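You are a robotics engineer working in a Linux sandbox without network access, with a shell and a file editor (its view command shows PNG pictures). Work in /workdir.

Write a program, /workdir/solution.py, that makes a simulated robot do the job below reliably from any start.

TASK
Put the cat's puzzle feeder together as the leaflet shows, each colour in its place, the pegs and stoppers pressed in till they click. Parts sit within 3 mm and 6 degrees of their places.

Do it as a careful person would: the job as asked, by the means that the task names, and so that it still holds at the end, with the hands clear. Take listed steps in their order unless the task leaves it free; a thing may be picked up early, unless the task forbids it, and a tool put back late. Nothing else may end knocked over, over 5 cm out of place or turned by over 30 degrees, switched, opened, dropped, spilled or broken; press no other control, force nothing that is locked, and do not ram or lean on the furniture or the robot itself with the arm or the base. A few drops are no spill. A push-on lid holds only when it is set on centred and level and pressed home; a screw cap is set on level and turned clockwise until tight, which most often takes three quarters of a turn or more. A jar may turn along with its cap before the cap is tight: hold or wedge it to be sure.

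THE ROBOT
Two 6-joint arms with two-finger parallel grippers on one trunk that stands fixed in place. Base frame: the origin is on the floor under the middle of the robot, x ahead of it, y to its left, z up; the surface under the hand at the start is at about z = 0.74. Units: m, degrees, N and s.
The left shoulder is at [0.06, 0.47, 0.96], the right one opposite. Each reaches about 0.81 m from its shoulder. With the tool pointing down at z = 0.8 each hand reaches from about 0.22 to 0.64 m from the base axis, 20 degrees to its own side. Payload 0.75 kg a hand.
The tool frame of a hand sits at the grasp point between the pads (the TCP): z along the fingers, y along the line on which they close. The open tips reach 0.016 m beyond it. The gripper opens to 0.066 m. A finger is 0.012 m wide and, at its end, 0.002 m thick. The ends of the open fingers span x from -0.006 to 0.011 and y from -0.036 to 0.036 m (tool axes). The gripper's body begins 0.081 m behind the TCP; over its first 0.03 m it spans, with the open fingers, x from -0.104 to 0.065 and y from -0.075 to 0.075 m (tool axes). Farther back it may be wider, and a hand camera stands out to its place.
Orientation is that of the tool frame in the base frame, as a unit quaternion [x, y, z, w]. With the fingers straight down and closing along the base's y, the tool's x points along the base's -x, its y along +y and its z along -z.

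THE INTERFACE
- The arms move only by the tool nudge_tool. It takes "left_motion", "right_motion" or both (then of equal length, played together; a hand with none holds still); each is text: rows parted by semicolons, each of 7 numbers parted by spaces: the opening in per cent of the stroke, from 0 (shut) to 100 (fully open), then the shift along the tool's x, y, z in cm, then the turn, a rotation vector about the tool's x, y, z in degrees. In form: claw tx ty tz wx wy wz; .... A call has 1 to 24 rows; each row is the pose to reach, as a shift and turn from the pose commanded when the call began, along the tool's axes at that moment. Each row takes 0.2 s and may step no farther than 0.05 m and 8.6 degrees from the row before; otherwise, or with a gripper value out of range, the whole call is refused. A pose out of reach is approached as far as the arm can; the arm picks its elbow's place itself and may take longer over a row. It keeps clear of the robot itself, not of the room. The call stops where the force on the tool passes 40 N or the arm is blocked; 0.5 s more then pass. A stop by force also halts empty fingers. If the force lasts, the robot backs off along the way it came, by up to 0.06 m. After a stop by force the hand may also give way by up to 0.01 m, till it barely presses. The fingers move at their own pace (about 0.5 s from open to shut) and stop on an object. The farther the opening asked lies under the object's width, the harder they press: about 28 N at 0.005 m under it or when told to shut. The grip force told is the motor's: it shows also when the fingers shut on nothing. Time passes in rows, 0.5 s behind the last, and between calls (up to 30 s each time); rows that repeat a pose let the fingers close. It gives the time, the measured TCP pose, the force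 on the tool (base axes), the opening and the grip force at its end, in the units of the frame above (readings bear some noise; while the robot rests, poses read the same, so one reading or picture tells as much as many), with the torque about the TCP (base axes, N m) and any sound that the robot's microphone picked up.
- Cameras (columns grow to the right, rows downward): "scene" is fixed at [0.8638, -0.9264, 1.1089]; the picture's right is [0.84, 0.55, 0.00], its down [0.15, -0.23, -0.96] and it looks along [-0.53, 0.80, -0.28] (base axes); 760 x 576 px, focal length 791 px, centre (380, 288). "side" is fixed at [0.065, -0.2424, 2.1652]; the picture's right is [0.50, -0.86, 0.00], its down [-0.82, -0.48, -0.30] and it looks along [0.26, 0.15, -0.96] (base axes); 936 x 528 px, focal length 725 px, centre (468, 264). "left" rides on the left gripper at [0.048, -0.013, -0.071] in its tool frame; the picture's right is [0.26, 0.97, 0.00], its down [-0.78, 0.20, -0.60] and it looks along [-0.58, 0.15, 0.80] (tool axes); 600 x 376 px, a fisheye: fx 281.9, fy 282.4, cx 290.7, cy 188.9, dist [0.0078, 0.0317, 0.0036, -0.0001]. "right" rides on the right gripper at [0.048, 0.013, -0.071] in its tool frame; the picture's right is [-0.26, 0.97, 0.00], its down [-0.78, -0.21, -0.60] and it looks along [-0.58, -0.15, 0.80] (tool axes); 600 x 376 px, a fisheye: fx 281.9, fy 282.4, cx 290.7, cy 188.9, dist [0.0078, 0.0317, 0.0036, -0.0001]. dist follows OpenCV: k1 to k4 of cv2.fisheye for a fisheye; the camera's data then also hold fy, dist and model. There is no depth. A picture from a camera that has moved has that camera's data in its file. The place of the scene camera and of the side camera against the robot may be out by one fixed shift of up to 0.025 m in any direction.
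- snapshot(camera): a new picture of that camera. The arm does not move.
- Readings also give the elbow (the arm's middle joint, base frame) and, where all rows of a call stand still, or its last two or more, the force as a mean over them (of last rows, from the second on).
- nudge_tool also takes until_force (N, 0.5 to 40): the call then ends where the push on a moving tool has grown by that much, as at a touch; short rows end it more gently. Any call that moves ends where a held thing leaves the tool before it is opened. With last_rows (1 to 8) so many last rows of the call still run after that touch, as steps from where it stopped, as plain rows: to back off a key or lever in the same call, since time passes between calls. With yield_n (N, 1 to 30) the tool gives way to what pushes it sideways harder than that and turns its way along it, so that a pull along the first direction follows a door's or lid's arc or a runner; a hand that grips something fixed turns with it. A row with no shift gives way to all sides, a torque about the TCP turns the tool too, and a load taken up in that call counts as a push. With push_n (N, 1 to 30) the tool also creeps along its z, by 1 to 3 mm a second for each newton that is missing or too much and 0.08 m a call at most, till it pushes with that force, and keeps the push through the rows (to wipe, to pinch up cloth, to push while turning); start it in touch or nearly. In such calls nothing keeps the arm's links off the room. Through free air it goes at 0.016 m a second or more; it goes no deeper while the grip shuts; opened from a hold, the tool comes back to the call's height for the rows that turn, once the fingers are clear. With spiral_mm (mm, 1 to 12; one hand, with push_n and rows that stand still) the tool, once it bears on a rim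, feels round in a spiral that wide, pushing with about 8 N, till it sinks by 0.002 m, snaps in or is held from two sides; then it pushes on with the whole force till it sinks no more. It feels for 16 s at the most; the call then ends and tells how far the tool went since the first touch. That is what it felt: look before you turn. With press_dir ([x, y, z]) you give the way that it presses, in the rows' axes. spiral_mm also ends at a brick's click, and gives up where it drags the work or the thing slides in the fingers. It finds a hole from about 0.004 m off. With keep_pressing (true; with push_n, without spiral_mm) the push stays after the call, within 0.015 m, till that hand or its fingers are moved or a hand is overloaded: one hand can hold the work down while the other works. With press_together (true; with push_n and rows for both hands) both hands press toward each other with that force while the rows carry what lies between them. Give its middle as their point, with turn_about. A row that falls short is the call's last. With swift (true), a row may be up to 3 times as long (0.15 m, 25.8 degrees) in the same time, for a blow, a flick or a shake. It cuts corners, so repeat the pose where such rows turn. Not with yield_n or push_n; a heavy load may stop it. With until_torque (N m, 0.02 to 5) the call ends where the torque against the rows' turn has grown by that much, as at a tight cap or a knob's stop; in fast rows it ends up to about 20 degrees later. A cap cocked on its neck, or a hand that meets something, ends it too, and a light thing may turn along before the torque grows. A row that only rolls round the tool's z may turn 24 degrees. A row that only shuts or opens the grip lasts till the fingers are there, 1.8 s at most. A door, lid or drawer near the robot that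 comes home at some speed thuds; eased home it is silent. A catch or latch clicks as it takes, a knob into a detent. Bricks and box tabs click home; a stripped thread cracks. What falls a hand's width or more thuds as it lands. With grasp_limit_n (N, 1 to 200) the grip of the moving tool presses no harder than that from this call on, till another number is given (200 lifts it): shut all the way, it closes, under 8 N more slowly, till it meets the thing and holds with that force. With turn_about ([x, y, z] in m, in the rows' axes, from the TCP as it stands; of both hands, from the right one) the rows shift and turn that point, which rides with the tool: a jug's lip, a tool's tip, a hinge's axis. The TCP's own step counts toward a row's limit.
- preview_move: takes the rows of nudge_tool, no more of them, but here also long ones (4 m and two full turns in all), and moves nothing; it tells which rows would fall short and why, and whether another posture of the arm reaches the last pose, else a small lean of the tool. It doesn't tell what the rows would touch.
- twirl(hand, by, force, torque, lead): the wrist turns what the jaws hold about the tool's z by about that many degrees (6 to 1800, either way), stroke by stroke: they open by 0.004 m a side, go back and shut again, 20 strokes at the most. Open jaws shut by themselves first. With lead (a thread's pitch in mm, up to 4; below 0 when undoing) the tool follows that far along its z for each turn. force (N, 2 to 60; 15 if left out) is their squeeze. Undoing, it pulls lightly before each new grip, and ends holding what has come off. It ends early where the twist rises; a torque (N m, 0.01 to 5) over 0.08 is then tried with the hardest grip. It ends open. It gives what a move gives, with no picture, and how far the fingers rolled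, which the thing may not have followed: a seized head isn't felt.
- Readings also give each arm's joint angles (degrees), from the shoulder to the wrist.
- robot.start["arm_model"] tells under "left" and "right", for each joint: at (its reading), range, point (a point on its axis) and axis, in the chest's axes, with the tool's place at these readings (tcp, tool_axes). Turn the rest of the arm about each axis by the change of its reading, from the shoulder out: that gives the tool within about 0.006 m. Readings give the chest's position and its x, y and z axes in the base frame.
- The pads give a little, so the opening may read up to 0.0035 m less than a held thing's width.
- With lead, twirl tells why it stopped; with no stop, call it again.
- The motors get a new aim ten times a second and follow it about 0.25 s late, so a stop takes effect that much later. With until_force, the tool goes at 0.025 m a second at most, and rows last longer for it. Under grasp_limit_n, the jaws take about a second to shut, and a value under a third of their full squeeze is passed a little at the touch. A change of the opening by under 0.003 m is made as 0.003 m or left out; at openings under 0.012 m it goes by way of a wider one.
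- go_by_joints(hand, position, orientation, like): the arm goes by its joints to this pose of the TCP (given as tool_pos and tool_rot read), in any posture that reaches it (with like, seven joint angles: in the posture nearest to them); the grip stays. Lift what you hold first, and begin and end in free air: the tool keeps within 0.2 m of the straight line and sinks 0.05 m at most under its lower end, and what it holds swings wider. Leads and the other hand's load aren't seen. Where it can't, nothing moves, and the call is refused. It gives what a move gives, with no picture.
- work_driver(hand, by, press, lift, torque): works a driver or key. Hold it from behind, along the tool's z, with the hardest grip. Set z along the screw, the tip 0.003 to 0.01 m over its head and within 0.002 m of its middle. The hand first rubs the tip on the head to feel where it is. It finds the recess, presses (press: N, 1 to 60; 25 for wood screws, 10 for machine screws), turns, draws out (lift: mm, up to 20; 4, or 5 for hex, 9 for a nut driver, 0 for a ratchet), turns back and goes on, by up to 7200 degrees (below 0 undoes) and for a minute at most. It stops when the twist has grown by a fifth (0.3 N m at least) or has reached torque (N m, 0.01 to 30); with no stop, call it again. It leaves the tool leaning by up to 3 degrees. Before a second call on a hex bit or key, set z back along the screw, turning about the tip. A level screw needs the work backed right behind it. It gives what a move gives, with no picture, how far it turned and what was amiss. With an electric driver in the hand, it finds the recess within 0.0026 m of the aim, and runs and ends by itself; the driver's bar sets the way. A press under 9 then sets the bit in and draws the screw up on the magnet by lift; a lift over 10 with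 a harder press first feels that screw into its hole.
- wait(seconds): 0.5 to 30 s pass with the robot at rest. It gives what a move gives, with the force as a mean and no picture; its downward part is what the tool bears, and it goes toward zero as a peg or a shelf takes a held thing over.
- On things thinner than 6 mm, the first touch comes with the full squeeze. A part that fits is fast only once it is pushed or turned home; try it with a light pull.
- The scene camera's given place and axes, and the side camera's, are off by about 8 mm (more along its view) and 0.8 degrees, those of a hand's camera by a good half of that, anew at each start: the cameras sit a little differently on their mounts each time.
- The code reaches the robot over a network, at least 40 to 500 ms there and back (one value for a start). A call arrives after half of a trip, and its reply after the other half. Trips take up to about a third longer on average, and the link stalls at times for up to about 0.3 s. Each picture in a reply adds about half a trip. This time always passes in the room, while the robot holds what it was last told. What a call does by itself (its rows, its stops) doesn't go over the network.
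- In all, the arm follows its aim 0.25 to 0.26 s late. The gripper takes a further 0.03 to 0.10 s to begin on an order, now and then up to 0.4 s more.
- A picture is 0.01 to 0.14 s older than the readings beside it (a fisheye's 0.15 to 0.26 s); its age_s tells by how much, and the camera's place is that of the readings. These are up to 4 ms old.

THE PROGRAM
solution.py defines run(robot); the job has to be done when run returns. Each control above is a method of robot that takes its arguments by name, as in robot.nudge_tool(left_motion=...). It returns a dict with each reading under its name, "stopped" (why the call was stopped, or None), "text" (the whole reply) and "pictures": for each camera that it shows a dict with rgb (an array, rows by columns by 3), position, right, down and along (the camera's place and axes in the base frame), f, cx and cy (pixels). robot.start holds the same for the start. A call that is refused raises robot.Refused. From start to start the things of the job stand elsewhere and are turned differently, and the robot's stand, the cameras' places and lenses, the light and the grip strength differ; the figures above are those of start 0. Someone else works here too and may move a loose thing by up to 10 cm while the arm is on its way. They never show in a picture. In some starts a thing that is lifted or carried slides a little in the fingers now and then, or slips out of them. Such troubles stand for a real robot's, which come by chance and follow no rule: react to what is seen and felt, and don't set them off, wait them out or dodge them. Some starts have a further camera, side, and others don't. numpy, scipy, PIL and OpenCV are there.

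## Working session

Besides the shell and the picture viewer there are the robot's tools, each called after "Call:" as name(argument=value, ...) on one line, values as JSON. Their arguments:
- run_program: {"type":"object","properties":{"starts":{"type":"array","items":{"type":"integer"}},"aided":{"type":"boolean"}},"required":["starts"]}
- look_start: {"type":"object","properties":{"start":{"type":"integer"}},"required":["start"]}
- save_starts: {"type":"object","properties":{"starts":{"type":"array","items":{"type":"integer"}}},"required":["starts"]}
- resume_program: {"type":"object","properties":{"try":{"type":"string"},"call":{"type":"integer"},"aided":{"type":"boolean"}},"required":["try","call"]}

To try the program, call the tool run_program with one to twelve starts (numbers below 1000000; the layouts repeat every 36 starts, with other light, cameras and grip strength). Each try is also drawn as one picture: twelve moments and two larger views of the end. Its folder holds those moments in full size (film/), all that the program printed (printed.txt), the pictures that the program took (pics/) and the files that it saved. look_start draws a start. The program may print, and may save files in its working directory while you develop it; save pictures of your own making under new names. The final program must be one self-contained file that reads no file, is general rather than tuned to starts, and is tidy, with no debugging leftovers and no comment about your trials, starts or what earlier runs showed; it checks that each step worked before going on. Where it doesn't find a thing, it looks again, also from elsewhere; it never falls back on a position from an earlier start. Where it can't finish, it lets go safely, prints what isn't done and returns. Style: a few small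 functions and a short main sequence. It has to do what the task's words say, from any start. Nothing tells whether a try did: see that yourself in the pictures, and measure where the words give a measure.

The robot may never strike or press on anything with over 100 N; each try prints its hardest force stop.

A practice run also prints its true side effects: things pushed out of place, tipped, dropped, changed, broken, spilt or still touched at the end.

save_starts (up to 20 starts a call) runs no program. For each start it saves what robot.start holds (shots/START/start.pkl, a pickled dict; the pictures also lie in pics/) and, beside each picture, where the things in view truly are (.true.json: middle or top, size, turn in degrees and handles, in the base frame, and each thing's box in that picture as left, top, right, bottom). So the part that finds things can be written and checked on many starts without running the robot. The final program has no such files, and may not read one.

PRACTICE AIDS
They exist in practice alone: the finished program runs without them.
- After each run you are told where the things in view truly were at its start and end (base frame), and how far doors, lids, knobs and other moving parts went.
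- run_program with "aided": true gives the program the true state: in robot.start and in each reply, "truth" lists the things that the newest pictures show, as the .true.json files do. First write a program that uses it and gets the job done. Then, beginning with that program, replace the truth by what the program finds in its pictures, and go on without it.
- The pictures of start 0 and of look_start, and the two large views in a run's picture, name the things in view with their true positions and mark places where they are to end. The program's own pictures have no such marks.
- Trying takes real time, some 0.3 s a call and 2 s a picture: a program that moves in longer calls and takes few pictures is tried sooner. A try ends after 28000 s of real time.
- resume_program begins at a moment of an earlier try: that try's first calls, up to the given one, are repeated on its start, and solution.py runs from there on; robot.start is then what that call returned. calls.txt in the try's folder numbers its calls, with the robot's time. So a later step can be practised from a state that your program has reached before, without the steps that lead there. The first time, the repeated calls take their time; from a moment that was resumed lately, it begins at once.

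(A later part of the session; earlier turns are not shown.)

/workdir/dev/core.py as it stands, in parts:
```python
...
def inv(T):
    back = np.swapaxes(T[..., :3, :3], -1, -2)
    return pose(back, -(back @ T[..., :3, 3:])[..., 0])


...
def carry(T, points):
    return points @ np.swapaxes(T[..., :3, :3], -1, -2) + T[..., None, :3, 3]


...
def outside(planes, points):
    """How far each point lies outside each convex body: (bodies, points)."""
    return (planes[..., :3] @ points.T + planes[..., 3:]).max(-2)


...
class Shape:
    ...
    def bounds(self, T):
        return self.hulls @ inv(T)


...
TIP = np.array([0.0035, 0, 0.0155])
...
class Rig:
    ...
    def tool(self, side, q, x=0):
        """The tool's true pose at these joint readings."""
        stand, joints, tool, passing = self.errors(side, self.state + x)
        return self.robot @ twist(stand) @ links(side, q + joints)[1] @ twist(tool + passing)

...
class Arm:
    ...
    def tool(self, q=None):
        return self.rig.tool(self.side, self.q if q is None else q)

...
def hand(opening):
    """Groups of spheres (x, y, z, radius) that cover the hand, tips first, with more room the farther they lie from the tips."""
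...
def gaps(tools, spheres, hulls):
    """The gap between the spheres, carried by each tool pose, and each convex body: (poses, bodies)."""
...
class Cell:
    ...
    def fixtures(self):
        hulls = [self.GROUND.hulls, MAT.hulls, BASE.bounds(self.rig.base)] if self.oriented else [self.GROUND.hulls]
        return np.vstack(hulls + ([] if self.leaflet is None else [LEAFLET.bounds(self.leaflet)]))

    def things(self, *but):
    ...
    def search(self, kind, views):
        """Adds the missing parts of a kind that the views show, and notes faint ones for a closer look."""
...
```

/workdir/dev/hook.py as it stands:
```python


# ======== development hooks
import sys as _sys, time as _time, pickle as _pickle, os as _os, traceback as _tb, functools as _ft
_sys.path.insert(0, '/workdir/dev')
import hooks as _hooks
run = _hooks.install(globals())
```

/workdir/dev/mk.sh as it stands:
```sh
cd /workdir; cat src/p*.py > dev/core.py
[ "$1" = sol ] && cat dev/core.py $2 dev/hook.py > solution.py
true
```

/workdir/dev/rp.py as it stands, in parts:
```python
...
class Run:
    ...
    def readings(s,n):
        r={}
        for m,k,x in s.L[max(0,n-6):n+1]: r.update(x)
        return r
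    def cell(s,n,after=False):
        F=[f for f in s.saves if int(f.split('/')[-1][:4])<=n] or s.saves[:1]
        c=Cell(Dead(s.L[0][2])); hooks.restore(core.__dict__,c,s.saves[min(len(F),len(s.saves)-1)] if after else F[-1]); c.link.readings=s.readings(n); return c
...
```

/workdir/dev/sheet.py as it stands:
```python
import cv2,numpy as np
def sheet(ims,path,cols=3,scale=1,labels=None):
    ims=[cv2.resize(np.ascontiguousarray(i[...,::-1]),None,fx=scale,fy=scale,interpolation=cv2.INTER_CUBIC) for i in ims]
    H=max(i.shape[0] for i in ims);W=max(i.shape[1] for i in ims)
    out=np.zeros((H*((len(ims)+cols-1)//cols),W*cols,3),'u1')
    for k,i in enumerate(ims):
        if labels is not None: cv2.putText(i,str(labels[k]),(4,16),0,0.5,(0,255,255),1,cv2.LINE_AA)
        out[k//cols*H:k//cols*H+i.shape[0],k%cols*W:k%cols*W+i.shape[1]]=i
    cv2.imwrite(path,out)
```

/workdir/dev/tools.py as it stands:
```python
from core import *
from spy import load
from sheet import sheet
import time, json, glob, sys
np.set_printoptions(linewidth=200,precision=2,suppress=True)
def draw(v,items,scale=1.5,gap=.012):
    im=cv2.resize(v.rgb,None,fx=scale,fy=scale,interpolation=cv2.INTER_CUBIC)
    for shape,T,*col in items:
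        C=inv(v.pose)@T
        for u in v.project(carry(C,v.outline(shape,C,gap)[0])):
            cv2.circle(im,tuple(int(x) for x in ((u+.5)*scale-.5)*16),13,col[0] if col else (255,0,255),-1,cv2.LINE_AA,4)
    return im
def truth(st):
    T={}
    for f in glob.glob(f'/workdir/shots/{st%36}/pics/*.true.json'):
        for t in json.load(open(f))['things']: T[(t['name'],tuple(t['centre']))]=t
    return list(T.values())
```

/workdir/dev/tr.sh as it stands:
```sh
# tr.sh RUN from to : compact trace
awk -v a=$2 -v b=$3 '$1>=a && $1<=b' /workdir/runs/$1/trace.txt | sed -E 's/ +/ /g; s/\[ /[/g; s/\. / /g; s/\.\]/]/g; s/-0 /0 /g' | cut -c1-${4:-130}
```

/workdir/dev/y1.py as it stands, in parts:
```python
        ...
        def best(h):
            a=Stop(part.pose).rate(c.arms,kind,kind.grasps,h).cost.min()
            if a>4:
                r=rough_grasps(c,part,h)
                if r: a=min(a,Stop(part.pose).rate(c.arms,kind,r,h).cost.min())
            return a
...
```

```bash
cd /workdir/dev; sh tr.sh 018_start287 300 640 150
```

```text
 301 TEXT heard: snap
 301 at [0.5 0.2 -12.1] [0.2 0.1 -0.2] F [-2 2 11]
 303 at [0.6 0.1 -12.2] [0.2 0.1 -0.2] F [-5 3 -2]
 303 let_go w16.7
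 305 DONE tall peg 41
 305 ===== short peg [89 70 22]
 305 plan short peg [186.8 -61.4 9.2] up [1 0 -0] right w18 o34 lean 40 c0.0 doubt 0.0 (False,)
 308 recheck 0.72 [0.3 0.3]
 313 closed w16.7 miss [-0.9 0.5 -0.2 -0.1 0.1 0.4]
 315 grip 53/59 w16.7 [0 -0.1 0 0 0.2 0.1] slid 0.03 reg 115/125
 315 place GOAL [-8.1 -90.2 22 ] cost 1.2 rest 0.0 lean -50 q [46 45 88 78 32 71]
 317 grip 45/56 w16.7 [0.1 0 0 0 -0.2 0 ] slid -0.02 reg 163/165
 319 at [0.5 -1 8.3] [0.2 -0.1 0.3] F [-7 -6 4]
 320 grip 42/59 w16.7 [-0.1 0.1 -0.1 0 -0.1 -0.1] slid 0.02 reg 98/99
 322 at [0 0 2.3] [0.2 -0.2 0.1] F [-7 -7 5]
 324 at [-0.6 0.8 -2 ] [0.3 0.1 0.1] F [-8 -10 9]
 326 at [-2.8 1 -6.8] [0.3 0.7 0 ] F [-8 -10 10]
 328 at [-2.7 0.9 -6.9] [0.3 0.8 0.3] F [-4 -3 10]
 330 at [-2.8 1.1 -7.4] [0.1 0.7 0 ] F [0 -1 14]
 332 at [-2.7 1.2 -7.7] [0.3 0.7 0 ] F [3 2 11]
 334 at [-2.8 1 -8 ] [0 0.6 -0.3] F [0 0 16]
 336 at [-2.7 0.9 -8.3] [0.1 0.5 -0.2] F [1 1 21]
 338 at [-2.4 0.4 -9.6] [0.6 0.3 0.3] F [-1 1 22]
 339 TEXT heard: snap
 340 at [2.4 -0.1 -13.1] [-0.1 -0.6 -0.2] F [9 13 -12]
 342 at [2.4 0 -13.1] [0.1 -0.6 -0.1] F [-3 -2 -1]
 342 let_go w16.7
 344 DONE short peg 39
 344 ===== short peg [45 24 22]
 344 plan short peg [353 -9.3 10 ] up [1 0 0] right w18 o26 lean 43 c0.0 doubt 0.0 (False,)
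 347 recheck 0.68 [1.3 2.6]
 352 closed w16.9 miss [-1.6 -3.4 -0.4 0.6 -0.4 -0.1]
 354 grip 10/62 w16.9 [-2.7 0 -1 0.1 2.7 0.1] slid 0.24 reg 149/186
 354 place GOAL [-53.5 -45.6 22 ] cost 4.4 rest 0.0 lean -42 q [47 57 58 42 40 110]
 357 grip 33/65 w16.9 [-0.2 0 -0.1 0.1 -0.1 0.1] slid 0.00 reg 283/288
 359 at [0.8 -0.6 6.9] [0 -0.2 0 ] F [1 2 4]
 360 grip 36/65 w16.9 [0.1 0 0.1 0 0.1 0 ] slid 0.03 reg 247/252
 362 at [0.5 -1 2.4] [-0.2 -0.2 0.2] F [-12 -11 4]
 364 at [-0.1 1.5 -1.8] [0 0.2 0.1] F [-6 -6 6]
 366 at [-1.2 1.1 -5 ] [-0.2 0.6 0 ] F [-4 -7 10]
 368 at [-1.5 1.3 -5.2] [0.2 0.6 0 ] F [-5 -8 14]
 370 at [-1.7 1.2 -5.3] [0.2 0.7 0.2] F [-8 -10 16]
 372 at [1 0.4 5.8] [0 -0.2 -0.1] F [12 12 -6]
 373 grip 33/61 w16.7 [0.2 0 0.4 0 1.9 -0.1] slid 0.12 reg 245/250
 375 at [2.1 1.5 2.1] [-0.2 -0.2 -0.2] F [-11 -13 2]
 377 at [-1.5 2.8 2.1] [0.2 0.8 -0.2] F [0 -3 9]
 379 at [1.8 0.6 7 ] [-0.1 -0.5 -0.1] F [11 12 -6]
 380 grip 38/59 w16.7 [0 0 0 0 0.1 0 ] slid 0.03 reg 234/238
 382 at [0.2 -0.2 2.8] [0 -0.2 0 ] F [-3 -3 4]
 384 at [-1.4 0.7 -0.6] [0.3 0.4 -0.1] F [-2 -4 7]
 386 at [1.4 -0.7 6 ] [-0.1 -0.5 0.4] F [-1 0 -6]
 387 grip 42/59 w16.7 [-0.1 0 -0.1 0 -0.1 0 ] slid 0.02 reg 226/229
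 389 at [1.2 -0.9 1 ] [-0.1 -0.3 0.1] F [-3 -4 4]
 391 at [-0.3 0.2 -2.1] [0.1 0.1 0 ] F [-12 -12 7]
 391 seek
 392 TEXT the right tool went since the first touch: [0.0004, 0.0015, -0.0038] | stopped in row 2 (right hand): it sank and bears again, or is held fr
 394 at [-1.9 0.9 -5.8] [-0.1 0.6 0.2] F [-5 -6 -0]
 396 at [-2.4 1.1 -6 ] [0.1 0.6 0 ] F [0 -2 9]
 398 at [-2.7 1.1 -6 ] [0.1 0.8 0.1] F [4 3 11]
 400 at [-2.7 1.1 -6 ] [0.1 0.8 0.1] F [-6 -7 14]
 402 at [0.6 -0.7 8.3] [-0.1 -0.3 -0.1] F [15 15 -5]
 403 grip 40/59 w16.7 [0.1 0 0.4 0 1.1 -0.1] slid 0.12 reg 242/242
 405 at [1.2 0 1.3] [-0.1 0 -0.1] F [-12 -14 3]
 407 at [-1.5 0.8 -0.9] [0.1 0.3 0.2] F [-8 -10 7]
 409 at [0.1 -0.2 7.5] [0.1 -0.1 0.4] F [13 13 -5]
 410 grip 48/58 w16.7 [-0.3 0 -0.2 0 -0.4 0 ] slid 0.04 reg 237/237
 412 at [-0.3 -1.3 0.9] [-0.2 0 0.2] F [3 5 3]
 414 at [-1 0.1 -2.5] [0.1 0.2 0.2] F [-10 -12 6]
 414 seek
 415 TEXT the right tool went since the first touch: [0.0005, 0.002, -0.0033] | stopped in row 2 (right hand): it sank and bears again, or is held fro
 417 at [-3.1 0.8 -5.7] [0.2 0.7 0.3] F [-6 -7 -1]
 419 at [-3.5 1 -5.9] [0 1 -0.3] F [5 5 9]
 421 at [-3.4 0.9 -5.9] [0 0.8 -0.2] F [-4 -4 11]
 423 at [-3.4 0.9 -5.9] [0.2 0.7 -0.1] F [-2 -3 12]
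 425 at [0.3 0 9.3] [0.1 -0.1 -0.1] F [12 13 -5]
 426 grip 45/58 w16.7 [0.3 0 0.3 0 0.4 0 ] slid 0.02 reg 244/244
 428 at [0.9 0.5 3 ] [0.1 0.2 0.1] F [-8 -7 4]
 430 at [-0.4 0.4 -1.4] [0.2 0.3 0 ] F [-10 -11 7]
 432 at [-2.9 0.6 -6 ] [0.1 0.9 -0.2] F [-9 -12 9]
 434 at [-2.9 0.6 -6.2] [0.1 0.9 -0.2] F [-6 -6 11]
 436 at [-2.9 0.7 -6.6] [0.1 0.7 -0.2] F [1 0 12]
 438 at [1 -0.9 7.7] [-0.1 -0.2 0.2] F [2 3 -5]
 439 grip 26/55 w16.7 [0.2 0 0.2 -0.1 1.9 0 ] slid 0.26 reg 233/234
 441 at [1.6 -0.3 2.3] [-0.2 -0.2 -0.1] F [-12 -14 2]
 443 at [-0.2 0.3 -2.9] [-0.2 0.1 0 ] F [-10 -12 6]
 443 seek
 444 TEXT the right tool went since the first touch: [0.0006, 0.0024, -0.0044] | stopped in row 2 (right hand): it sank and bears again, or is held fr
 446 at [-3 0.9 -7.8] [0.1 0.8 0.1] F [9 9 -1]
 448 at [-2.8 0.9 -7.9] [0.2 0.5 -0.2] F [-2 -4 12]
 450 at [-2.7 0.9 -8.1] [0.3 0.6 0.1] F [-7 -5 16]
 452 at [-2.8 0.7 -8.2] [0.2 0.6 0.1] F [1 1 20]
 454 at [-2.7 0.7 -9 ] [0.2 0.5 0 ] F [6 7 24]
 456 at [-0.7 0.3 -6.2] [0.2 0.1 -0.1] F [12 17 -7]
 458 at [-1 0.3 -9.1] [0.4 0.3 -0.1] F [-6 -4 12]
 459 TEXT heard: snap
 460 at [0 0.5 -13.1] [0.2 0.1 0 ] F [8 10 14]
 462 at [0 0.6 -12.9] [0.3 0.2 0 ] F [-2 -2 -1]
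 462 let_go w16.7
 464 DONE short peg 120
 464 ===== short peg [133 24 22]
 464 plan short peg [320.1 120.3 8.7] up [1 0 0] right w18 o22 lean -39 c0.0 doubt 0.0 (False,)
 466 recheck 0.79 [1.1 2.4]
 471 closed w16.7 miss [-2.5 1.4 -3.1 -0.6 0.1 0.3]
 473 grip 66/91 w16.7 [0.3 0 0.2 0.1 0.1 -0.1] slid 0.10 reg 225/234
 473 place GOAL [-53.7 -134.7 22 ] cost 2.1 rest 0.0 lean 50 q [54 45 85 76 28 -101]
 476 look [90 155] [92 165] base moved [1.7 0.6 0 ]
 476 grip 68/90 w16.7 [-0.1 0 -0.1 0 0 0 ] slid -0.01 reg 245/257
 478 at [0.7 0 7.9] [-0.1 -0.2 0 ] F [-7 -8 4]
 479 grip 13/91 w16.7 [0.1 0.1 0 -0.1 -0.1 0.1] slid 0.01 reg 136/147
 481 at [0 0.9 3.2] [0.1 0.1 -0.1] F [-4 -6 4]
 483 at [-2.9 0.8 0.3] [0 0.5 -0.2] F [-6 -8 9]
 485 at [-0.6 -0.3 8.8] [-0.1 0 0.1] F [8 10 -7]
 486 grip 14/91 w16.7 [0 0 0 0 0 0] slid -0.01 reg 150/164
 488 at [-0.3 0 2.8] [0 0.1 0 ] F [2 0 3]
 490 at [-2.4 -0.1 -0.5] [-0.1 0.5 0 ] F [-6 -7 8]
 492 at [-0.3 0.6 8.4] [0.3 0 0.1] F [7 10 -8]
 493 grip 16/91 w16.7 [0 0 0 0 0 -0] slid -0.04 reg 150/162
 495 at [-0.2 0.7 2.5] [-0.1 0.2 -0.2] F [-6 -7 4]
 497 at [-2.8 1.3 -0.5] [0.2 0.5 -0.3] F [-5 -7 7]
 499 at [-0.5 0.4 8.9] [0.1 -0.1 0.2] F [7 10 -6]
 500 grip 17/91 w16.7 [-0.1 0 0 0 0 0 ] slid -0.03 reg 151/163
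 502 at [1 -0.3 2.1] [0.1 0 -0.3] F [0 0 4]
 504 at [-0.7 -0.1 -0.3] [-0.1 0.3 -0.1] F [-6 -7 8]
 504 seek
 505 TEXT the right tool went since the first touch: [-0.0004, 0.0033, -0.0036]
 507 at [-7.2 0.7 -1.9] [1.1 2.4 1.3] F [4 5 -1]
 509 at [-5.2 0.7 -4 ] [0.3 1.1 0.1] F [-2 -2 8]
 511 at [-5.8 0.9 -4.1] [0.4 0.9 -0.1] F [0 2 10]
 513 at [-6.6 0.8 -4.4] [0.4 1.3 0 ] F [1 4 12]
 515 at [-0.3 0 9 ] [0.1 -0.2 0 ] F [7 11 -5]
 516 grip 10/85 w16.7 [-1.2 0 -0.7 0 0.4 0 ] slid 0.13 reg 151/165
 518 at [0.4 0.4 2.1] [0 -0.2 0 ] F [-2 -2 3]
 520 at [-1.5 1.3 -1.4] [-0.1 0.5 0 ] F [-7 -9 8]
 522 at [-4.4 1.6 -2.8] [0.2 1.3 -0.4] F [-1 -2 10]
 524 at [-4.6 1.6 -3.1] [0.3 1.1 -0.3] F [-4 -2 11]
 526 at [-5 1.8 -3.4] [0.3 1.1 -0.2] F [-2 0 13]
 528 at [0.1 0.4 8.8] [0.2 0.2 0.2] F [4 6 -7]
 529 grip 20/89 w16.7 [-0.1 0 -0.1 0 0 0 ] slid 0.00 reg 129/139
 531 at [-0.7 1.9 4.5] [0.3 0.3 -0.2] F [1 0 3]
 533 at [0 1.3 -3.2] [0 0.1 -0.1] F [-5 -7 7]
 535 at [-4 1.2 -5.6] [-0.1 0.7 0 ] F [-5 -7 10]
 537 at [-4.8 0.9 -6.3] [0.2 1.1 -0.2] F [4 5 8]
 539 at [-4.7 1 -6.3] [0.3 1 -0.3] F [0 3 10]
 541 at [0.1 1.9 9.8] [0.2 0 -0.3] F [8 10 -7]
 542 grip 19/90 w16.7 [0.2 0 0.1 0 0 0 ] slid 0.03 reg 141/148
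 544 at [-1.3 1.5 3.8] [0.1 0.2 -0.1] F [-3 -4 4]
 546 at [0.5 1.4 -6.4] [0 -0.2 -0.1] F [0 0 4]
 548 at [-1.9 2 -7.7] [0.4 0.5 -0.2] F [-4 -4 8]
 550 at [-2.3 1.8 -8.2] [0.4 0.5 -0.2] F [-3 -3 12]
 552 at [-2.5 1.4 -8.7] [0.2 0.4 -0.4] F [0 2 14]
 554 at [-2.4 0 -13 ] [0.4 0 0 ] F [0 5 16]
 556 at [-0.1 -2.2 -20.6] [0.2 -0.4 0.2] F [4 10 16]
 558 at [2 -0.8 -8.4] [-0.3 -0.2 -0.1] F [6 8 -7]
 560 at [4.6 -2.2 -20.7] [-0.4 -0.7 0 ] F [2 0 7]
 562 at [4.7 -2.2 -20.8] [-0.1 -0.9 0.3] F [-4 -5 13]
 564 at [4.1 -2.2 -21.2] [-0.3 -0.6 0 ] F [2 3 15]
 566 at [4.2 -2.5 -22 ] [-0.4 -1 0.3] F [-3 -2 18]
 568 at [-0.9 1 -7.3] [0.1 0 0.1] F [-1 -2 -5]
 570 at [2.8 -1.5 -21.7] [-0.4 -0.9 0.2] F [2 0 6]
 572 at [2.8 -1.5 -21.7] [-0.1 -0.9 0.3] F [-1 -3 9]
 574 at [2.7 -1.5 -22.1] [-0.2 -1 0 ] F [-1 -2 14]
 576 at [2 -1.9 -23.5] [0 -0.9 0.1] F [3 5 16]
 578 at [2 -2.2 -23.2] [-0.1 -1 0.1] F [-3 -2 -0]
 578 let_go w16.7
 581 recheck 0.00 [0 0]
 585 look [161 285] [164 287] base moved [-0.8 0.1 0 ]
 587 recheck 0.84 [7.2 90 ]
 587 plan short peg [-43 -134.8 31 ] up [1 0 -0] left w18 o34 lean 50 c0.0 doubt 0.0 (False,)
 590 recheck 0.80 [1.2 0.1]
 595 closed w16.7 miss [-0.8 1.9 0.2 -0.2 -0.1 0.3]
 597 grip 59/61 w16.7 [0 0 0 0.1 0.2 0 ] slid -0.03 reg 115/116
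 597 place GOAL [-51 -133.7 22 ] cost 1.0 rest 0.0 lean -40 q [45 29 115 86 20 67]
 600 grip 59/62 w16.7 [0 0 0 0 -0.1 0 ] slid 0.03 reg 177/177
 602 at [0.4 1.8 10.3] [0.3 -0.2 0.1] F [2 -1 4]
 603 grip 60/61 w16.7 [0 0 0 0 0.1 0 ] slid 0.02 reg 147/147
 605 at [0.9 1.2 3.8] [0.2 -0.3 0.1] F [1 0 4]
 607 at [1.7 1.3 -1.3] [0.4 -0.5 0 ] F [-4 5 11]
 609 at [6.2 3.2 -1.8] [0.4 -1.3 -0.1] F [-8 9 15]
 611 at [7.1 3.4 -1.9] [0.6 -1.7 0.1] F [0 2 14]
 613 at [6.5 2.2 -4.9] [0.6 -1.2 -0.3] F [-1 -1 13]
 615 at [0.2 -0.3 7.1] [0.1 0.1 -0.2] F [5 -6 -6]
 616 grip 35/62 w16.7 [0.4 0.1 0 0 -0.3 0 ] slid -0.02 reg 145/146
 618 at [0.4 1 3.9] [0.3 0 0 ] F [0 -2 4]
 620 at [1.5 1.7 -0.7] [0.3 -0.5 0.2] F [-2 2 9]
 622 at [-1.2 -0.7 6.9] [-0.1 0.6 -0.2] F [2 -1 -6]
 623 grip 32/63 w16.7 [0 0 0 0 0 0] slid -0.00 reg 143/145
 625 at [0.5 1 3.2] [-0.1 0 0.2] F [-3 3 5]
 627 at [1.8 3.3 -0.9] [0.5 -0.3 0.1] F [-3 3 8]
 629 at [0.8 0.2 8.1] [0 0.1 -0.3] F [5 -5 -7]
 630 grip 35/63 w16.7 [0 0 0 0 0 0] slid 0.00 reg 145/145
 632 at [0.9 0 4 ] [0 -0.4 -0.1] F [0 -1 4]
 634 at [0.6 1.3 -1 ] [0.2 -0.3 0.3] F [-4 6 11]
 634 seek
 635 TEXT the left tool went since the first touch: [-0.0036, 0.0043, -0.0002]
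 637 at [-3.5 -1.9 -0.8] [0.2 -0.8 -1.4] F [1 0 -1]
 639 at [-0.2 0.7 8.8] [0.1 -0.1 -0.2] F [1 1 -6]
 640 grip 18/62 w16.7 [0.4 0 -0.3 0.1 -0.6 0 ] slid 0.13 reg 147/147
```

```bash
cd /workdir/dev; export OMP_NUM_THREADS=1 OPENBLAS_NUM_THREADS=1; cat show.py; cat crop.py; ls ../runs/018_start287/v | sed -n '60,125p' | tr '\n' ' '; python show.py 018_start287 3 c 360 373 403 476 479 516 603 616 640
```

```text
"show.py run cols crop n... : sheet of the hook's pictures (first at or after call n); crop f=full, c=centre"
import sys,glob,cv2,numpy as np
from sheet import sheet
run,cols,crop=sys.argv[1],int(sys.argv[2]),sys.argv[3]; ims=[]; lab=[]
for a in sys.argv[4:]:
    if ':' in a: run,a=a.split(':')
    F=sorted(glob.glob(glob.glob(f'/workdir/runs/{run}')[0]+'/v/*.jpg')); f=[f for f in F if int(f.split('/')[-1][:4])>=int(a)][0]
    im=cv2.imread(f)[...,::-1]; lab.append(f.split('/')[-1][:-4])
    ims.append(cv2.resize(im,(600,376),interpolation=cv2.INTER_AREA) if crop=='f' else im[90:690,330:830] if crop=='c' else cv2.resize(im[90:690,330:830],None,fx=.6,fy=.6,interpolation=cv2.INTER_AREA))
sheet(ims,'/workdir/pics/a.png',cols,labels=lab)
"crop.py cols RUN:n ... : zoomed crops around the magenta overlay of the hook's pictures"
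import sys,glob,cv2,numpy as np
from sheet import sheet
cols=int(sys.argv[1]); ims=[]; lab=[]
for a in sys.argv[2:]:
    if ':' in a: run,a=a.split(':')
    F=sorted(glob.glob(glob.glob(f'/workdir/runs/{run}')[0]+'/v/*.jpg')); f=[f for f in F if int(f.split('/')[-1][:4])>=int(a)][0]
    im=cv2.imread(f)[...,::-1].astype(int); m=(im[...,0]-im[...,1]>90)&(im[...,2]-im[...,1]>90)&(abs(im[...,0]-im[...,2])<25); ys,xs=np.nonzero(m)
    cx,cy=(int(np.median(xs)),int(np.median(ys))) if len(xs) else (600,300); r=max(70,int(np.percentile(np.hypot(xs-cx,ys-cy),90)*1.7)) if len(xs) else 250
    c=cv2.getRectSubPix((255*(im/255)**.6).astype(np.uint8),(2*r,2*r),(cx,cy)); ims.append(cv2.resize(c,(260,260),interpolation=cv2.INTER_CUBIC)); lab.append(run[-3:]+' '+f.split('/')[-1][:-4])
sheet(ims,'/workdir/pics/a.png',cols,labels=lab)
0347_check.jpg 0354_grip.jpg 0357_grip.jpg 0360_grip.jpg 0373_grip.jpg 0380_grip.jpg 0387_grip.jpg 0403_grip.jpg 0410_grip.jpg 0426_grip.jpg 0439_grip.jpg 0464_plan.pkl 0466_check.jpg 0473_grip.jpg 0476_grip.jpg 0479_grip.jpg 0486_grip.jpg 0493_grip.jpg 0500_grip.jpg 0516_grip.jpg 0529_grip.jpg 0542_grip.jpg 0581_check.jpg 0587_check.jpg 0587_plan.pkl 0590_check.jpg 0597_grip.jpg 0600_grip.jpg 0603_grip.jpg 0616_grip.jpg 0623_grip.jpg 0630_grip.jpg 0640_grip.jpg 0647_grip.jpg 0657_grip.jpg 0670_grip.jpg 0712_check.jpg 0712_plan.pkl 0715_check.jpg 0720_check.jpg 0730_grip.jpg 0733_grip.jpg 0736_grip.jpg 0749_grip.jpg 0762_grip.jpg 0775_grip.jpg 0791_grip.jpg 0804_grip.jpg 0820_grip.jpg 0833_grip.jpg 0848_stray.jpg 0852_stray.jpg 0853_grip.jpg 0855_grip.jpg 0858_grip.jpg 0865_grip.jpg 0880_check.jpg 0880_plan.pkl 0883_check.jpg 0890_grip.jpg 0893_grip.jpg 0896_grip.jpg 0908_plan.pkl 0910_check.jpg 0917_grip.jpg 0919_grip.jpg 
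```

View /workdir/dev/pics/a.png

```text
The path /workdir/dev/pics/a.png does not exist. Please provide a valid path.
```

View /workdir/pics/a.png

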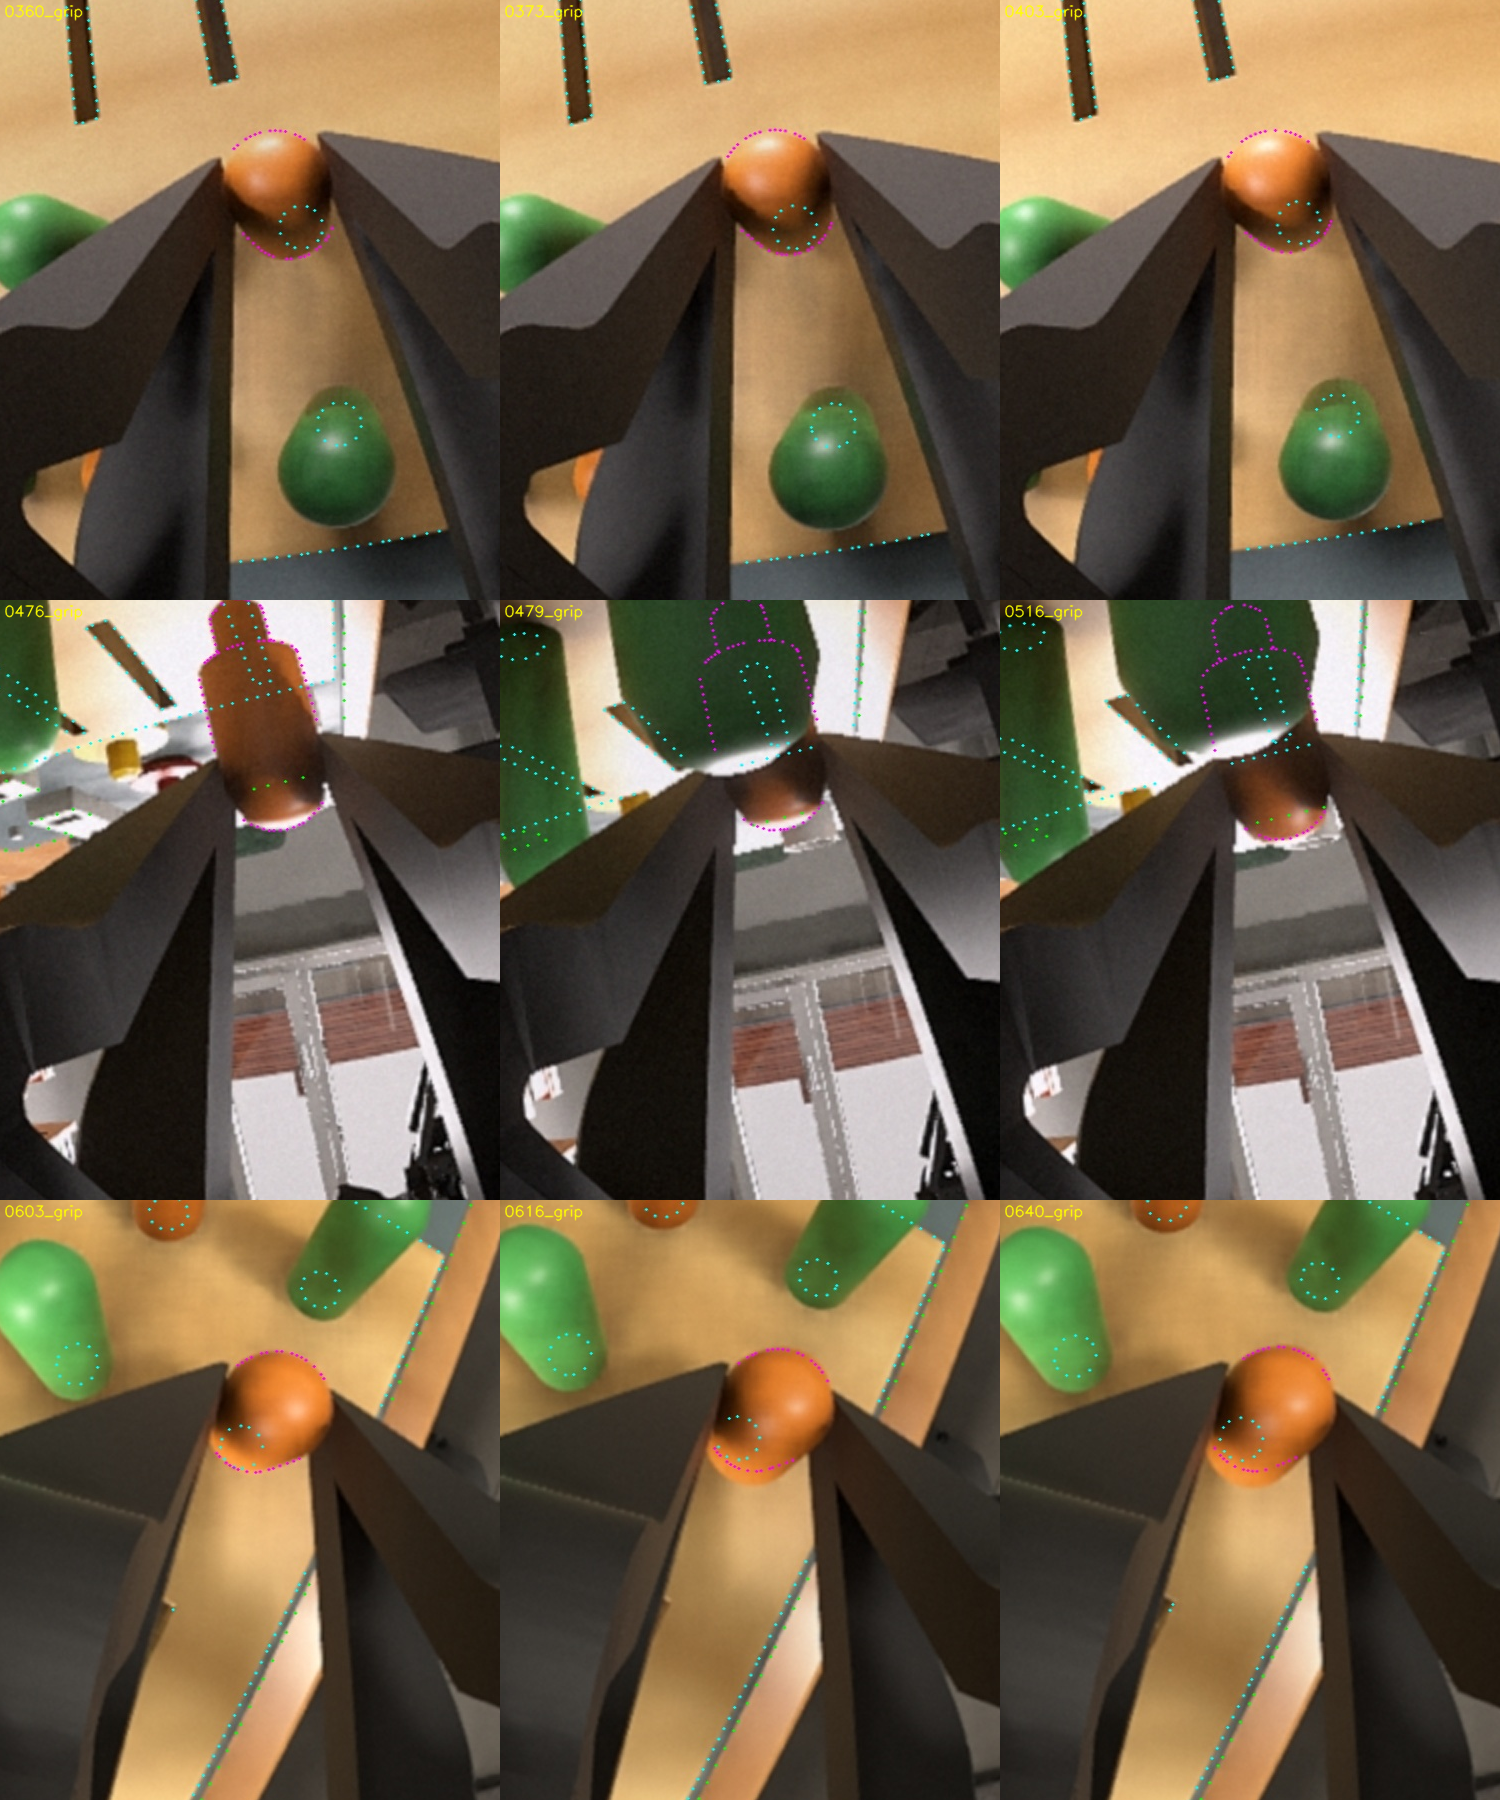

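```bash
cd /workdir/dev; export OMP_NUM_THREADS=1 OPENBLAS_NUM_THREADS=1; sh mk.sh; cat > a5.py <<'E'
from rp import *
import sys
for a in sys.argv[1:]:
    name,ns=a.split(':'); R=Run('018_start'+name)
    for n in map(int,ns.split(',')):
        c=R.cell(n,True); c.link.readings=R.readings(n)
        k=[x for x in R.L[n-1:n+1] if x[0]=='go_by_joints'][0][1]; arm=[x for x in c.arms if x.name==k['hand']][0]
        tall=[p for p in c.parts if p.goal is not None and p.kind.name in('tall peg','post','drum')]; c.things()
        T=arm.tool(); sp=np.vstack(hand(arm.width))
        g=[gaps(T[None],sp,p.kind.shape.bounds(p.pose)).min()*1e3 for p in tall]
        gb=gaps(T[None],sp,c.fixtures()).min()*1e3
        P=carry(arm.tool(arm.q+1e-6*np.eye(7,6,-1)),(TIP+[0,0,0])[None])[:,0]; J=(P[1:]-P[0]).T/1e-6; C=J@np.diag(1/arm.STIFFNESS)@J.T
        print(name,n,'gaps',np.sort(g)[:3].round(1),'fix %.1f'%gb,'ratio',(C[:2,2]/C[2,2]).round(2).tolist(),'kz %.0f'%(1/C[2,2]),'lat k',(1/np.linalg.eigvalsh(C)).round())
E
python a5.py 287:326,370,400,436,485,513,539,611,745 257:476,545 276:838,1030 253:510 2>&1 | tail -20; sh tr.sh 018_start257 451 480; sh tr.sh 018_start276 822 850
```

```text
287 326 gaps [12.2 13.7 29. ] fix 17.3 ratio [-0.35, 0.26] kz 519 lat k [4612.  429.  286.]
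287 370 gaps [ 2.6  7.9 10.3] fix 19.6 ratio [-0.32, 0.24] kz 426 lat k [4071.  363.  244.]
287 400 gaps [1.9 8.1 9.8] fix 19.5 ratio [-0.32, 0.24] kz 426 lat k [3977.  361.  244.]
287 436 gaps [1.9 8.7 9.9] fix 19.2 ratio [-0.33, 0.24] kz 426 lat k [3914.  361.  244.]
287 485 gaps [ 5.5 17.6 34.6] fix 37.7 ratio [-0.35, 0.21] kz 499 lat k [4852.  424.  276.]
287 513 gaps [ 3.2 14.4 20.1] fix 24.9 ratio [-0.36, 0.21] kz 493 lat k [5238.  417.  272.]
287 539 gaps [ 3.  15.1 20.3] fix 21.2 ratio [-0.36, 0.21] kz 496 lat k [5287.  417.  273.]
287 611 gaps [12.1 22.  72.6] fix 21.9 ratio [0.46, 0.34] kz 737 lat k [5222.  537.  385.]
287 745 gaps [-6.8 15.3 35.4] fix 14.6 ratio [-0.37, 0.24] kz 499 lat k [4898.  415.  272.]
257 476 gaps [ 3.9 18.8 25.8] fix 32.6 ratio [-0.37, 0.22] kz 543 lat k [4610.  449.  306.]
257 545 gaps [ 3.6 10.4 12.1] fix 20.2 ratio [-0.38, 0.32] kz 595 lat k [5278.  464.  354.]
276 838 gaps [ 2.  21.5 26.9] fix 26.7 ratio [-0.24, 0.36] kz 568 lat k [2778.  465.  335.]
276 1030 gaps [21.3 27.4 35.4] fix 20.1 ratio [-0.3, 0.35] kz 599 lat k [2811.  475.  344.]
253 510 gaps [12.9 21.3 27.4] fix 24.3 ratio [-0.32, 0.18] kz 451 lat k [2996.  390.  274.]
 451 grip 75/82 w16.5 [0.5 0 0.2 0 0 0 ] slid 0.01 reg 86/108
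 451 place GOAL [-82.8 -87.4 22 ] cost 2.1 rest 0.0 lean 55 q [70 43 94 -95 36 125]
 454 grip 64/83 w16.5 [0 0 0 0 -0.2 0 ] slid -0.01 reg 250/262
 456 at [-0.1 0.1 8.4] [-0.2 0.3 -0.3] F [-2 -3 3]
 457 grip 7/82 w16.5 [-0.3 -0.1 -0.2 0 0.1 0 ] slid 0.00 reg 232/254
 459 at [0.6 0.1 3 ] [-0.3 0 -0.1] F [-2 -6 4]
 461 at [-0.5 0.4 -0.9] [0.1 0 -0.1] F [-6 -13 10]
 463 at [1.7 -0.1 5.4] [-0.6 -0.2 -0.2] F [4 8 -7]
 464 grip 8/83 w16.5 [-0.1 0 -0.1 0 0 0 ] slid -0.01 reg 232/253
 466 at [0.5 0.5 2.8] [-0.2 0.1 -0.3] F [-2 -6 5]
 468 at [-0.7 1.5 -3.1] [0.3 0.1 -0.2] F [-3 -8 8]
 470 at [-2 3.1 -3.9] [1.1 0.7 -0.3] F [-5 -11 14]
 472 at [-1.4 2.8 -5.7] [0.8 0.4 0 ] F [-3 -5 12]
 474 at [-1.4 2.9 -5.7] [0.8 0.4 -0.1] F [-2 -4 15]
 476 at [0.4 -0.4 7.1] [-0.3 -0.1 -0.1] F [4 8 -8]
 477 grip 5/82 w16.4 [0 0 0 0 0 0] slid -0.02 reg 224/255
 479 at [0.6 -0.7 1.4] [-0.3 0.1 0 ] F [1 2 3]
 822 grip 18/87 w16.5 [0.6 0.1 0.9 0 -1.3 0.3] slid 0.34 reg 45/66
 822 place GOAL [88.2 69.2 22 ] cost 1.9 rest 0.0 lean 59 q [18 49 83 74 57 -128]
 824 grip 75/87 w16.5 [0 0.2 0.2 0 -0.1 0.3] slid -0.01 reg 120/149
 826 at [-0.2 -0.9 7.6] [0 -0.1 0.2] F [-8 -2 3]
 827 grip 45/91 w16.5 [0.2 -0.1 -0.2 0 0.1 -0.2] slid -0.18 reg 161/184
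 829 at [0.5 -0.9 2 ] [0 -0.1 0.3] F [-10 -4 4]
 831 at [0.2 0.8 -1.5] [0.3 0.3 -0.1] F [-11 -6 10]
 833 at [-1.2 1.2 -6.2] [0.2 0.7 0 ] F [-14 -7 12]
 835 at [-1.2 1.3 -6.3] [0.2 0.7 0.1] F [-2 -2 13]
 837 at [-1.3 1.3 -6.3] [0.2 0.7 0.1] F [-3 -2 15]
 839 at [0.6 -1.5 5.5] [0 -0.4 0.3] F [12 3 -7]
 840 grip 33/90 w16.5 [-0.3 0 -0.1 0 0 0 ] slid -0.01 reg 164/184
 842 at [0.1 -0.4 2.7] [0.1 -0.2 0.3] F [1 1 3]
 844 at [-0.5 0.4 -2.6] [0.1 0.2 0.2] F [-12 -5 7]
 846 at [-2.3 1.2 -3.6] [0.2 0.9 0 ] F [-14 -6 15]
 848 at [-2.7 0.8 -4 ] [0.3 1 0.2] F [-6 -3 16]
 850 at [-2.7 0.9 -4.6] [0 0.8 0 ] F [-4 -2 16]
```

```bash
cd /workdir/dev; export OMP_NUM_THREADS=1 OPENBLAS_NUM_THREADS=1; cat > a5.py <<'E'
from rp import *
import sys,re
np.set_printoptions(precision=1,suppress=True,linewidth=200)
# all peg insertions: the deepest reading of each attempt, with the nearest tall peg's dome centre in the tool frame
for d in sorted(glob.glob('/workdir/runs/018_*')):
    R=Run(d.split('/')[-1]); L=open(d+'/trace.txt').read().split('\n'); kind=None; on=False; rows=[]
    for l in L:
        if l[5:10]=='plan ': kind=l[10:14]
        if 'place GOAL' in l and kind in('shor','tall'): on=True; rows=[]; n0=int(l[:4])
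        elif on and ' at [' in l:
            x,y,z=map(float,re.search(r'at \[(.*?)\]',l).group(1).split()); rows.append((int(l[:4]),z))
        elif on and ('let_go' in l or 'TROUBLE' in l):
            on=False
            # local minima
            M=[rows[i] for i in range(1,len(rows)) if rows[i][1]<-3 and (i==len(rows)-1 or rows[i+1][1]>0)]
            for n,z in M[:5]:
                c=R.cell(n); c2=R.cell(n,True); c.rig=c2.rig
                for a in c.arms: a.rig=c.rig
                c.link.readings=R.readings(n); k=[x for x in R.L[n-3:n+1] if x[0]=='go_by_joints']
                if not k: continue
                arm=[x for x in c.arms if x.name==k[-1][1]['hand']][0]; c.things()
                tall=[p for p in c.parts if p.goal is not None and p.kind.name=='tall peg']
                if not tall: continue
                T=arm.tool(); sp=np.vstack(hand(arm.width)); best=(9,)
                for p in tall:
                    P=carry(T,sp[:,:3]); g=outside(p.kind.shape.bounds(p.pose),P).min(0)-sp[:,3]
                    if g.min()<best[0]: best=(g.min(),sp[g.argmin()],carry(inv(T)@p.pose,np.array([[0,0,.043]]))[0])
                if best[0]<.009: print(d[-3:],n,kind,'z',z,'gap %.1f'%(best[0]*1e3),'sphere',best[1]*1e3,'dome',best[2]*1e3)
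E
python a5.py
```

```text
254 456 shor z -13.3 gap 2.6 sphere [-16.5 -13.6 -26.4   1.3] dome [-11.3  -0.9 -37.2]
257 474 shor z -5.7 gap 3.7 sphere [ 18.3 -14.7 -34.    1.5] dome [ 17.1  -0.4 -38.8]
257 487 shor z -4.8 gap 4.0 sphere [ 18.3 -14.7 -34.    1.5] dome [ 17.9  -0.2 -38.8]
257 513 shor z -13.3 gap 3.8 sphere [ 18.3  14.6 -34.    1.5] dome [  8.8   0.2 -39.1]
257 548 shor z -6.7 gap 3.5 sphere [ 18.3 -14.7 -34.    1.5] dome [ 15.3  -0.6 -38.2]
257 561 shor z -6.5 gap 3.7 sphere [ 18.3 -14.7 -34.    1.5] dome [ 15.4  -0.4 -37.9]
257 577 shor z -12.8 gap 3.5 sphere [ 18.3 -14.7 -34.    1.5] dome [  9.5  -0.6 -39. ]
267 479 shor z -11.8 gap 3.8 sphere [-19.2 -14.7 -34.    1.5] dome [-15.   -0.4 -36.5]
267 582 shor z -13.4 gap 7.3 sphere [ 18.3  14.7 -34.    1.5] dome [ 38.4  10.9 -23.7]
276 837 shor z -6.3 gap 0.8 sphere [ 18.3  14.7 -34.    1.5] dome [ 11.6   3.3 -37.9]
276 850 shor z -4.6 gap 2.2 sphere [ 18.3  14.7 -34.    1.5] dome [ 13.    1.9 -38. ]
276 863 shor z -3.5 gap 2.4 sphere [ 18.3  14.7 -34.    1.5] dome [ 14.5   1.8 -39.4]
276 879 shor z -3.3 gap 2.6 sphere [ 18.3  14.7 -34.    1.5] dome [ 15.2   1.5 -40. ]
276 892 shor z -4.0 gap 2.9 sphere [ 18.3  14.7 -34.    1.5] dome [ 14.7   1.2 -39.8]
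276 1005 shor z -13.1 gap 3.3 sphere [-16.5 -13.7 -26.4   1.3] dome [-11.1  -0.1 -37.4]
280 1068 tall z -14.1 gap 7.2 sphere [-15.  -26.3 -56.   15. ] dome [-42.1  -1.7 -37.5]
280 1159 shor z -13.8 gap 3.4 sphere [-19.2  14.7 -34.    1.5] dome [-16.8   0.7 -36.4]
282 375 shor z -14.6 gap 3.2 sphere [-16.5  13.7 -26.4   1.3] dome [-11.2   0.6 -38.3]
287 370 shor z -5.3 gap 2.6 sphere [-19.2 -14.8 -34.    1.5] dome [-20.8  -1.6 -34.1]
287 400 shor z -6.0 gap 1.9 sphere [-15.  -26.3 -56.   15. ] dome [-22.5  -1.5 -33.9]
287 423 shor z -5.9 gap 1.4 sphere [-15.  -26.3 -56.   15. ] dome [-24.1  -1.2 -33.8]
287 436 shor z -6.6 gap 1.9 sphere [-15.  -26.3 -56.   15. ] dome [-23.4  -0.9 -33.5]
287 462 shor z -12.9 gap 2.6 sphere [-15.  -26.3 -56.   15. ] dome [-19.3  -0.8 -35.6]
287 513 shor z -4.4 gap 3.2 sphere [ 18.   26.3 -56.   15. ] dome [ 26.2   1.  -35.5]
287 526 shor z -3.4 gap 2.7 sphere [ 18.3  14.8 -34.    1.5] dome [ 24.4   1.9 -34.4]
287 539 shor z -6.3 gap 3.0 sphere [ 18.3  14.8 -34.    1.5] dome [ 21.8   1.3 -36. ]
287 578 shor z -23.2 gap 1.8 sphere [-15.  -26.3 -56.   15. ] dome [  7.3  -1.  -42.2]
287 746 shor z -5.2 gap -6.9 sphere [ -89.   12. -100.   21.] dome [ -81.    34.9 -101.8]
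287 759 shor z -5.9 gap -6.5 sphere [ -89.   12. -100.   21.] dome [ -80.4   35.  -101.4]
287 772 shor z -4.0 gap -6.7 sphere [ -89.   12. -100.   21.] dome [ -80.8   34.7 -100.3]
287 788 shor z -5.6 gap -7.1 sphere [ -89.   12. -100.   21.] dome [ -72.5   34.1 -105.3]
287 801 shor z -3.8 gap -7.8 sphere [ -89.   12. -100.   21.] dome [ -72.6   33.3 -104.8]
287 906 shor z -12.9 gap 6.7 sphere [ 16.8 -29.  -26.4   1.3] dome [ 33.8 -31.3 -14.7]
```

```bash
cd /workdir/dev; export OMP_NUM_THREADS=1 OPENBLAS_NUM_THREADS=1; cat > a6.py <<'E'
from rp import *
for name,h,a,b in (('257','right',456,513),('287','right',359,400),('276','left',826,850),('276','right',826,850)):
    R=Run('018_start'+name)
    print(name,h,' '.join('%d:%.1f/%.0f'%(n,R.L[n][2][h+'_grip_width']*1e3,R.L[n][2][h+'_grasp_force']) for n in range(a,b) if R.L[n][0]=='wait'))
E
python a6.py; sh tr.sh 018_start287 712 765;  sh tr.sh 018_start254 470 510
```

```text
257 right 456:16.5/33 459:16.5/33 461:16.5/32 463:16.5/33 466:16.5/33 468:16.5/33 470:16.5/32 472:16.5/33 474:16.5/33 476:16.4/33 479:16.4/33 481:16.4/33 483:16.5/33 485:16.5/33 487:16.5/32 489:16.4/33 492:16.4/32 494:16.4/33 497:16.4/33 499:16.4/33 501:16.4/33 503:16.4/33 505:16.4/33 507:16.4/33 509:16.4/33 511:16.4/33
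287 right 359:16.9/25 362:16.8/25 364:16.7/25 366:16.7/25 368:16.7/25 370:16.7/26 372:16.7/25 375:16.7/25 377:16.7/25 379:16.7/24 382:16.7/24 384:16.7/26 386:16.7/25 389:16.7/25 391:16.7/25 394:16.7/25 396:16.7/25 398:16.7/25
276 left 826:30.7/0 829:30.7/0 831:30.7/0 833:30.7/0 835:30.7/0 837:30.7/0 839:30.7/0 842:30.7/0 844:30.7/0 846:30.7/0 848:30.7/0
276 right 826:16.5/33 829:16.5/33 831:16.5/33 833:16.5/33 835:16.5/33 837:16.5/33 839:16.5/33 842:16.5/33 844:16.5/33 846:16.5/33 848:16.5/33
 712 recheck 0.82 [7.8 90 ]
 712 plan short peg [-58 -136.7 31 ] up [1 0 0] right w18 o34 lean 40 c0.0 doubt 0.0 (False,)
 713 ROUTE gap -1.3 at 11/12 ends 224.9 -1.3
 715 recheck 0.38 [0.6 1 ]
 715 ROUTE gap -2.2 at 0/12 ends -2.2 220.3
 720 recheck 0.79 [0.5 0.1]
 721 ROUTE gap -0.6 at 11/12 ends 225.3 -0.6
 728 closed w16.7 miss [-1.8 3 1.3 -0.4 0 0 ]
 730 grip 34/64 w16.7 [-1.3 0 -0.4 0 1.2 0 ] slid 0.19 reg 174/184
 730 place GOAL [-51.4 -134 22 ] cost 2.2 rest 0.0 lean -49 q [54 46 85 76 26 78]
 733 grip 24/64 w16.7 [0.8 0 0.9 0 2.4 0 ] slid 0.32 reg 287/287
 735 at [1 0.2 8.6] [0 -0.1 -0.2] F [-6 -9 4]
 736 grip 34/62 w16.7 [-0.4 0 0 -0.1 1.3 -0.1] slid 0.14 reg 209/209
 738 at [0.6 0.7 3.2] [0 -0.1 -0.3] F [-7 -10 4]
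 740 at [-1.2 0.2 -1.9] [-0.1 0.3 -0.2] F [-7 -9 8]
 742 at [-3.1 0.4 -5.2] [0 0.9 0.1] F [-6 -9 11]
 744 at [-3.3 0.3 -5.1] [-0.2 1 0 ] F [-1 -4 13]
 746 at [-3.4 0.3 -5.2] [-0.1 1 0.1] F [-5 -8 15]
 748 at [-0.9 -0.3 9.4] [0 0.1 0.1] F [8 11 -5]
 749 grip 48/61 w16.7 [-0.2 0 -0.1 0 -0.2 0 ] slid 0.02 reg 224/224
 751 at [0.1 0.3 2.8] [0.3 0 0.3] F [0 0 3]
 753 at [-1.6 0.2 -1.4] [0 0.4 0.1] F [-8 -12 9]
 755 at [-2.4 0.3 -3.8] [-0.1 0.7 0 ] F [-5 -10 12]
 757 at [-3.6 0.3 -4.2] [0.1 0.8 -0.1] F [-3 -6 12]
 759 at [-3.3 0.4 -5.9] [-0.1 0.8 -0.1] F [-4 -6 16]
 761 at [-0.5 0.4 9.9] [0.2 0.1 0.1] F [6 10 -5]
 762 grip 47/61 w16.7 [0 0 -0.1 0 -0.2 0 ] slid 0.10 reg 219/221
 764 at [1.9 -0.6 0.9] [-0.1 -0.3 0.2] F [-4 -4 3]
 470 grip 46/53 w16.4 [0.1 0 0.2 0 0.2 0 ] slid -0.00 reg 235/243
 472 at [-0.4 -0.5 9.3] [-0.2 0.1 -0.1] F [-5 -7 3]
 473 grip 44/52 w16.4 [0 0 0 0 0 0] slid 0.02 reg 213/217
 475 at [0.7 0.2 2.6] [0.2 0.1 -0.2] F [1 2 4]
 477 at [-0.5 0.5 -3.5] [0.1 0 0.2] F [-4 -9 5]
 479 at [-0.4 0.7 -8 ] [0.5 0.1 -0.3] F [-5 -5 11]
 480 TEXT heard: snap
 481 at [-0.2 0.8 -12.6] [-0.1 0.4 0 ] F [-2 -2 11]
 483 at [-0.2 0.3 -12.6] [-0.1 0.4 0 ] F [1 0 -1]
 483 let_go w16.4
 485 DONE short peg 27
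 485 ===== short peg [133 24 22]
 485 plan short peg [393.9 22.1 8.9] up [1 0 0] right w18 o34 lean 50 c0.0 doubt 0.0 (False,)
 488 recheck 0.78 [0.6 2.2]
 493 TEXT stopped in row 1 (right hand): the force on the tool passed its limit at 45 N (the readings are from after the stop); th
 495 TROUBLE stopped in row 1 (right hand): the force on the tool passed its limit at 45 N (the readings are from after the stop);
 495 recover
 495 let_go w25.0
 497 plan short peg [394 21.7 9.2] up [1 0 0] right w18 o34 lean 52 c0.0 doubt 0.4 (False,)
 499 recheck 0.72 [0.3 3 ]
 504 TEXT stopped in row 1 (right hand): the force on the tool passed its limit at 44 N (the readings are from after the stop); th
 506 TROUBLE stopped in row 1 (right hand): the force on the tool passed its limit at 44 N (the readings are from after the stop);
 506 recover
 506 let_go w22.6
 508 plan short peg [394.2 21.6 9 ] up [1 0 0] right w10 o14 lean -17 c0.8 doubt 0.8 (False,)
 510 recheck 0.79 [1.5 4.5]
```

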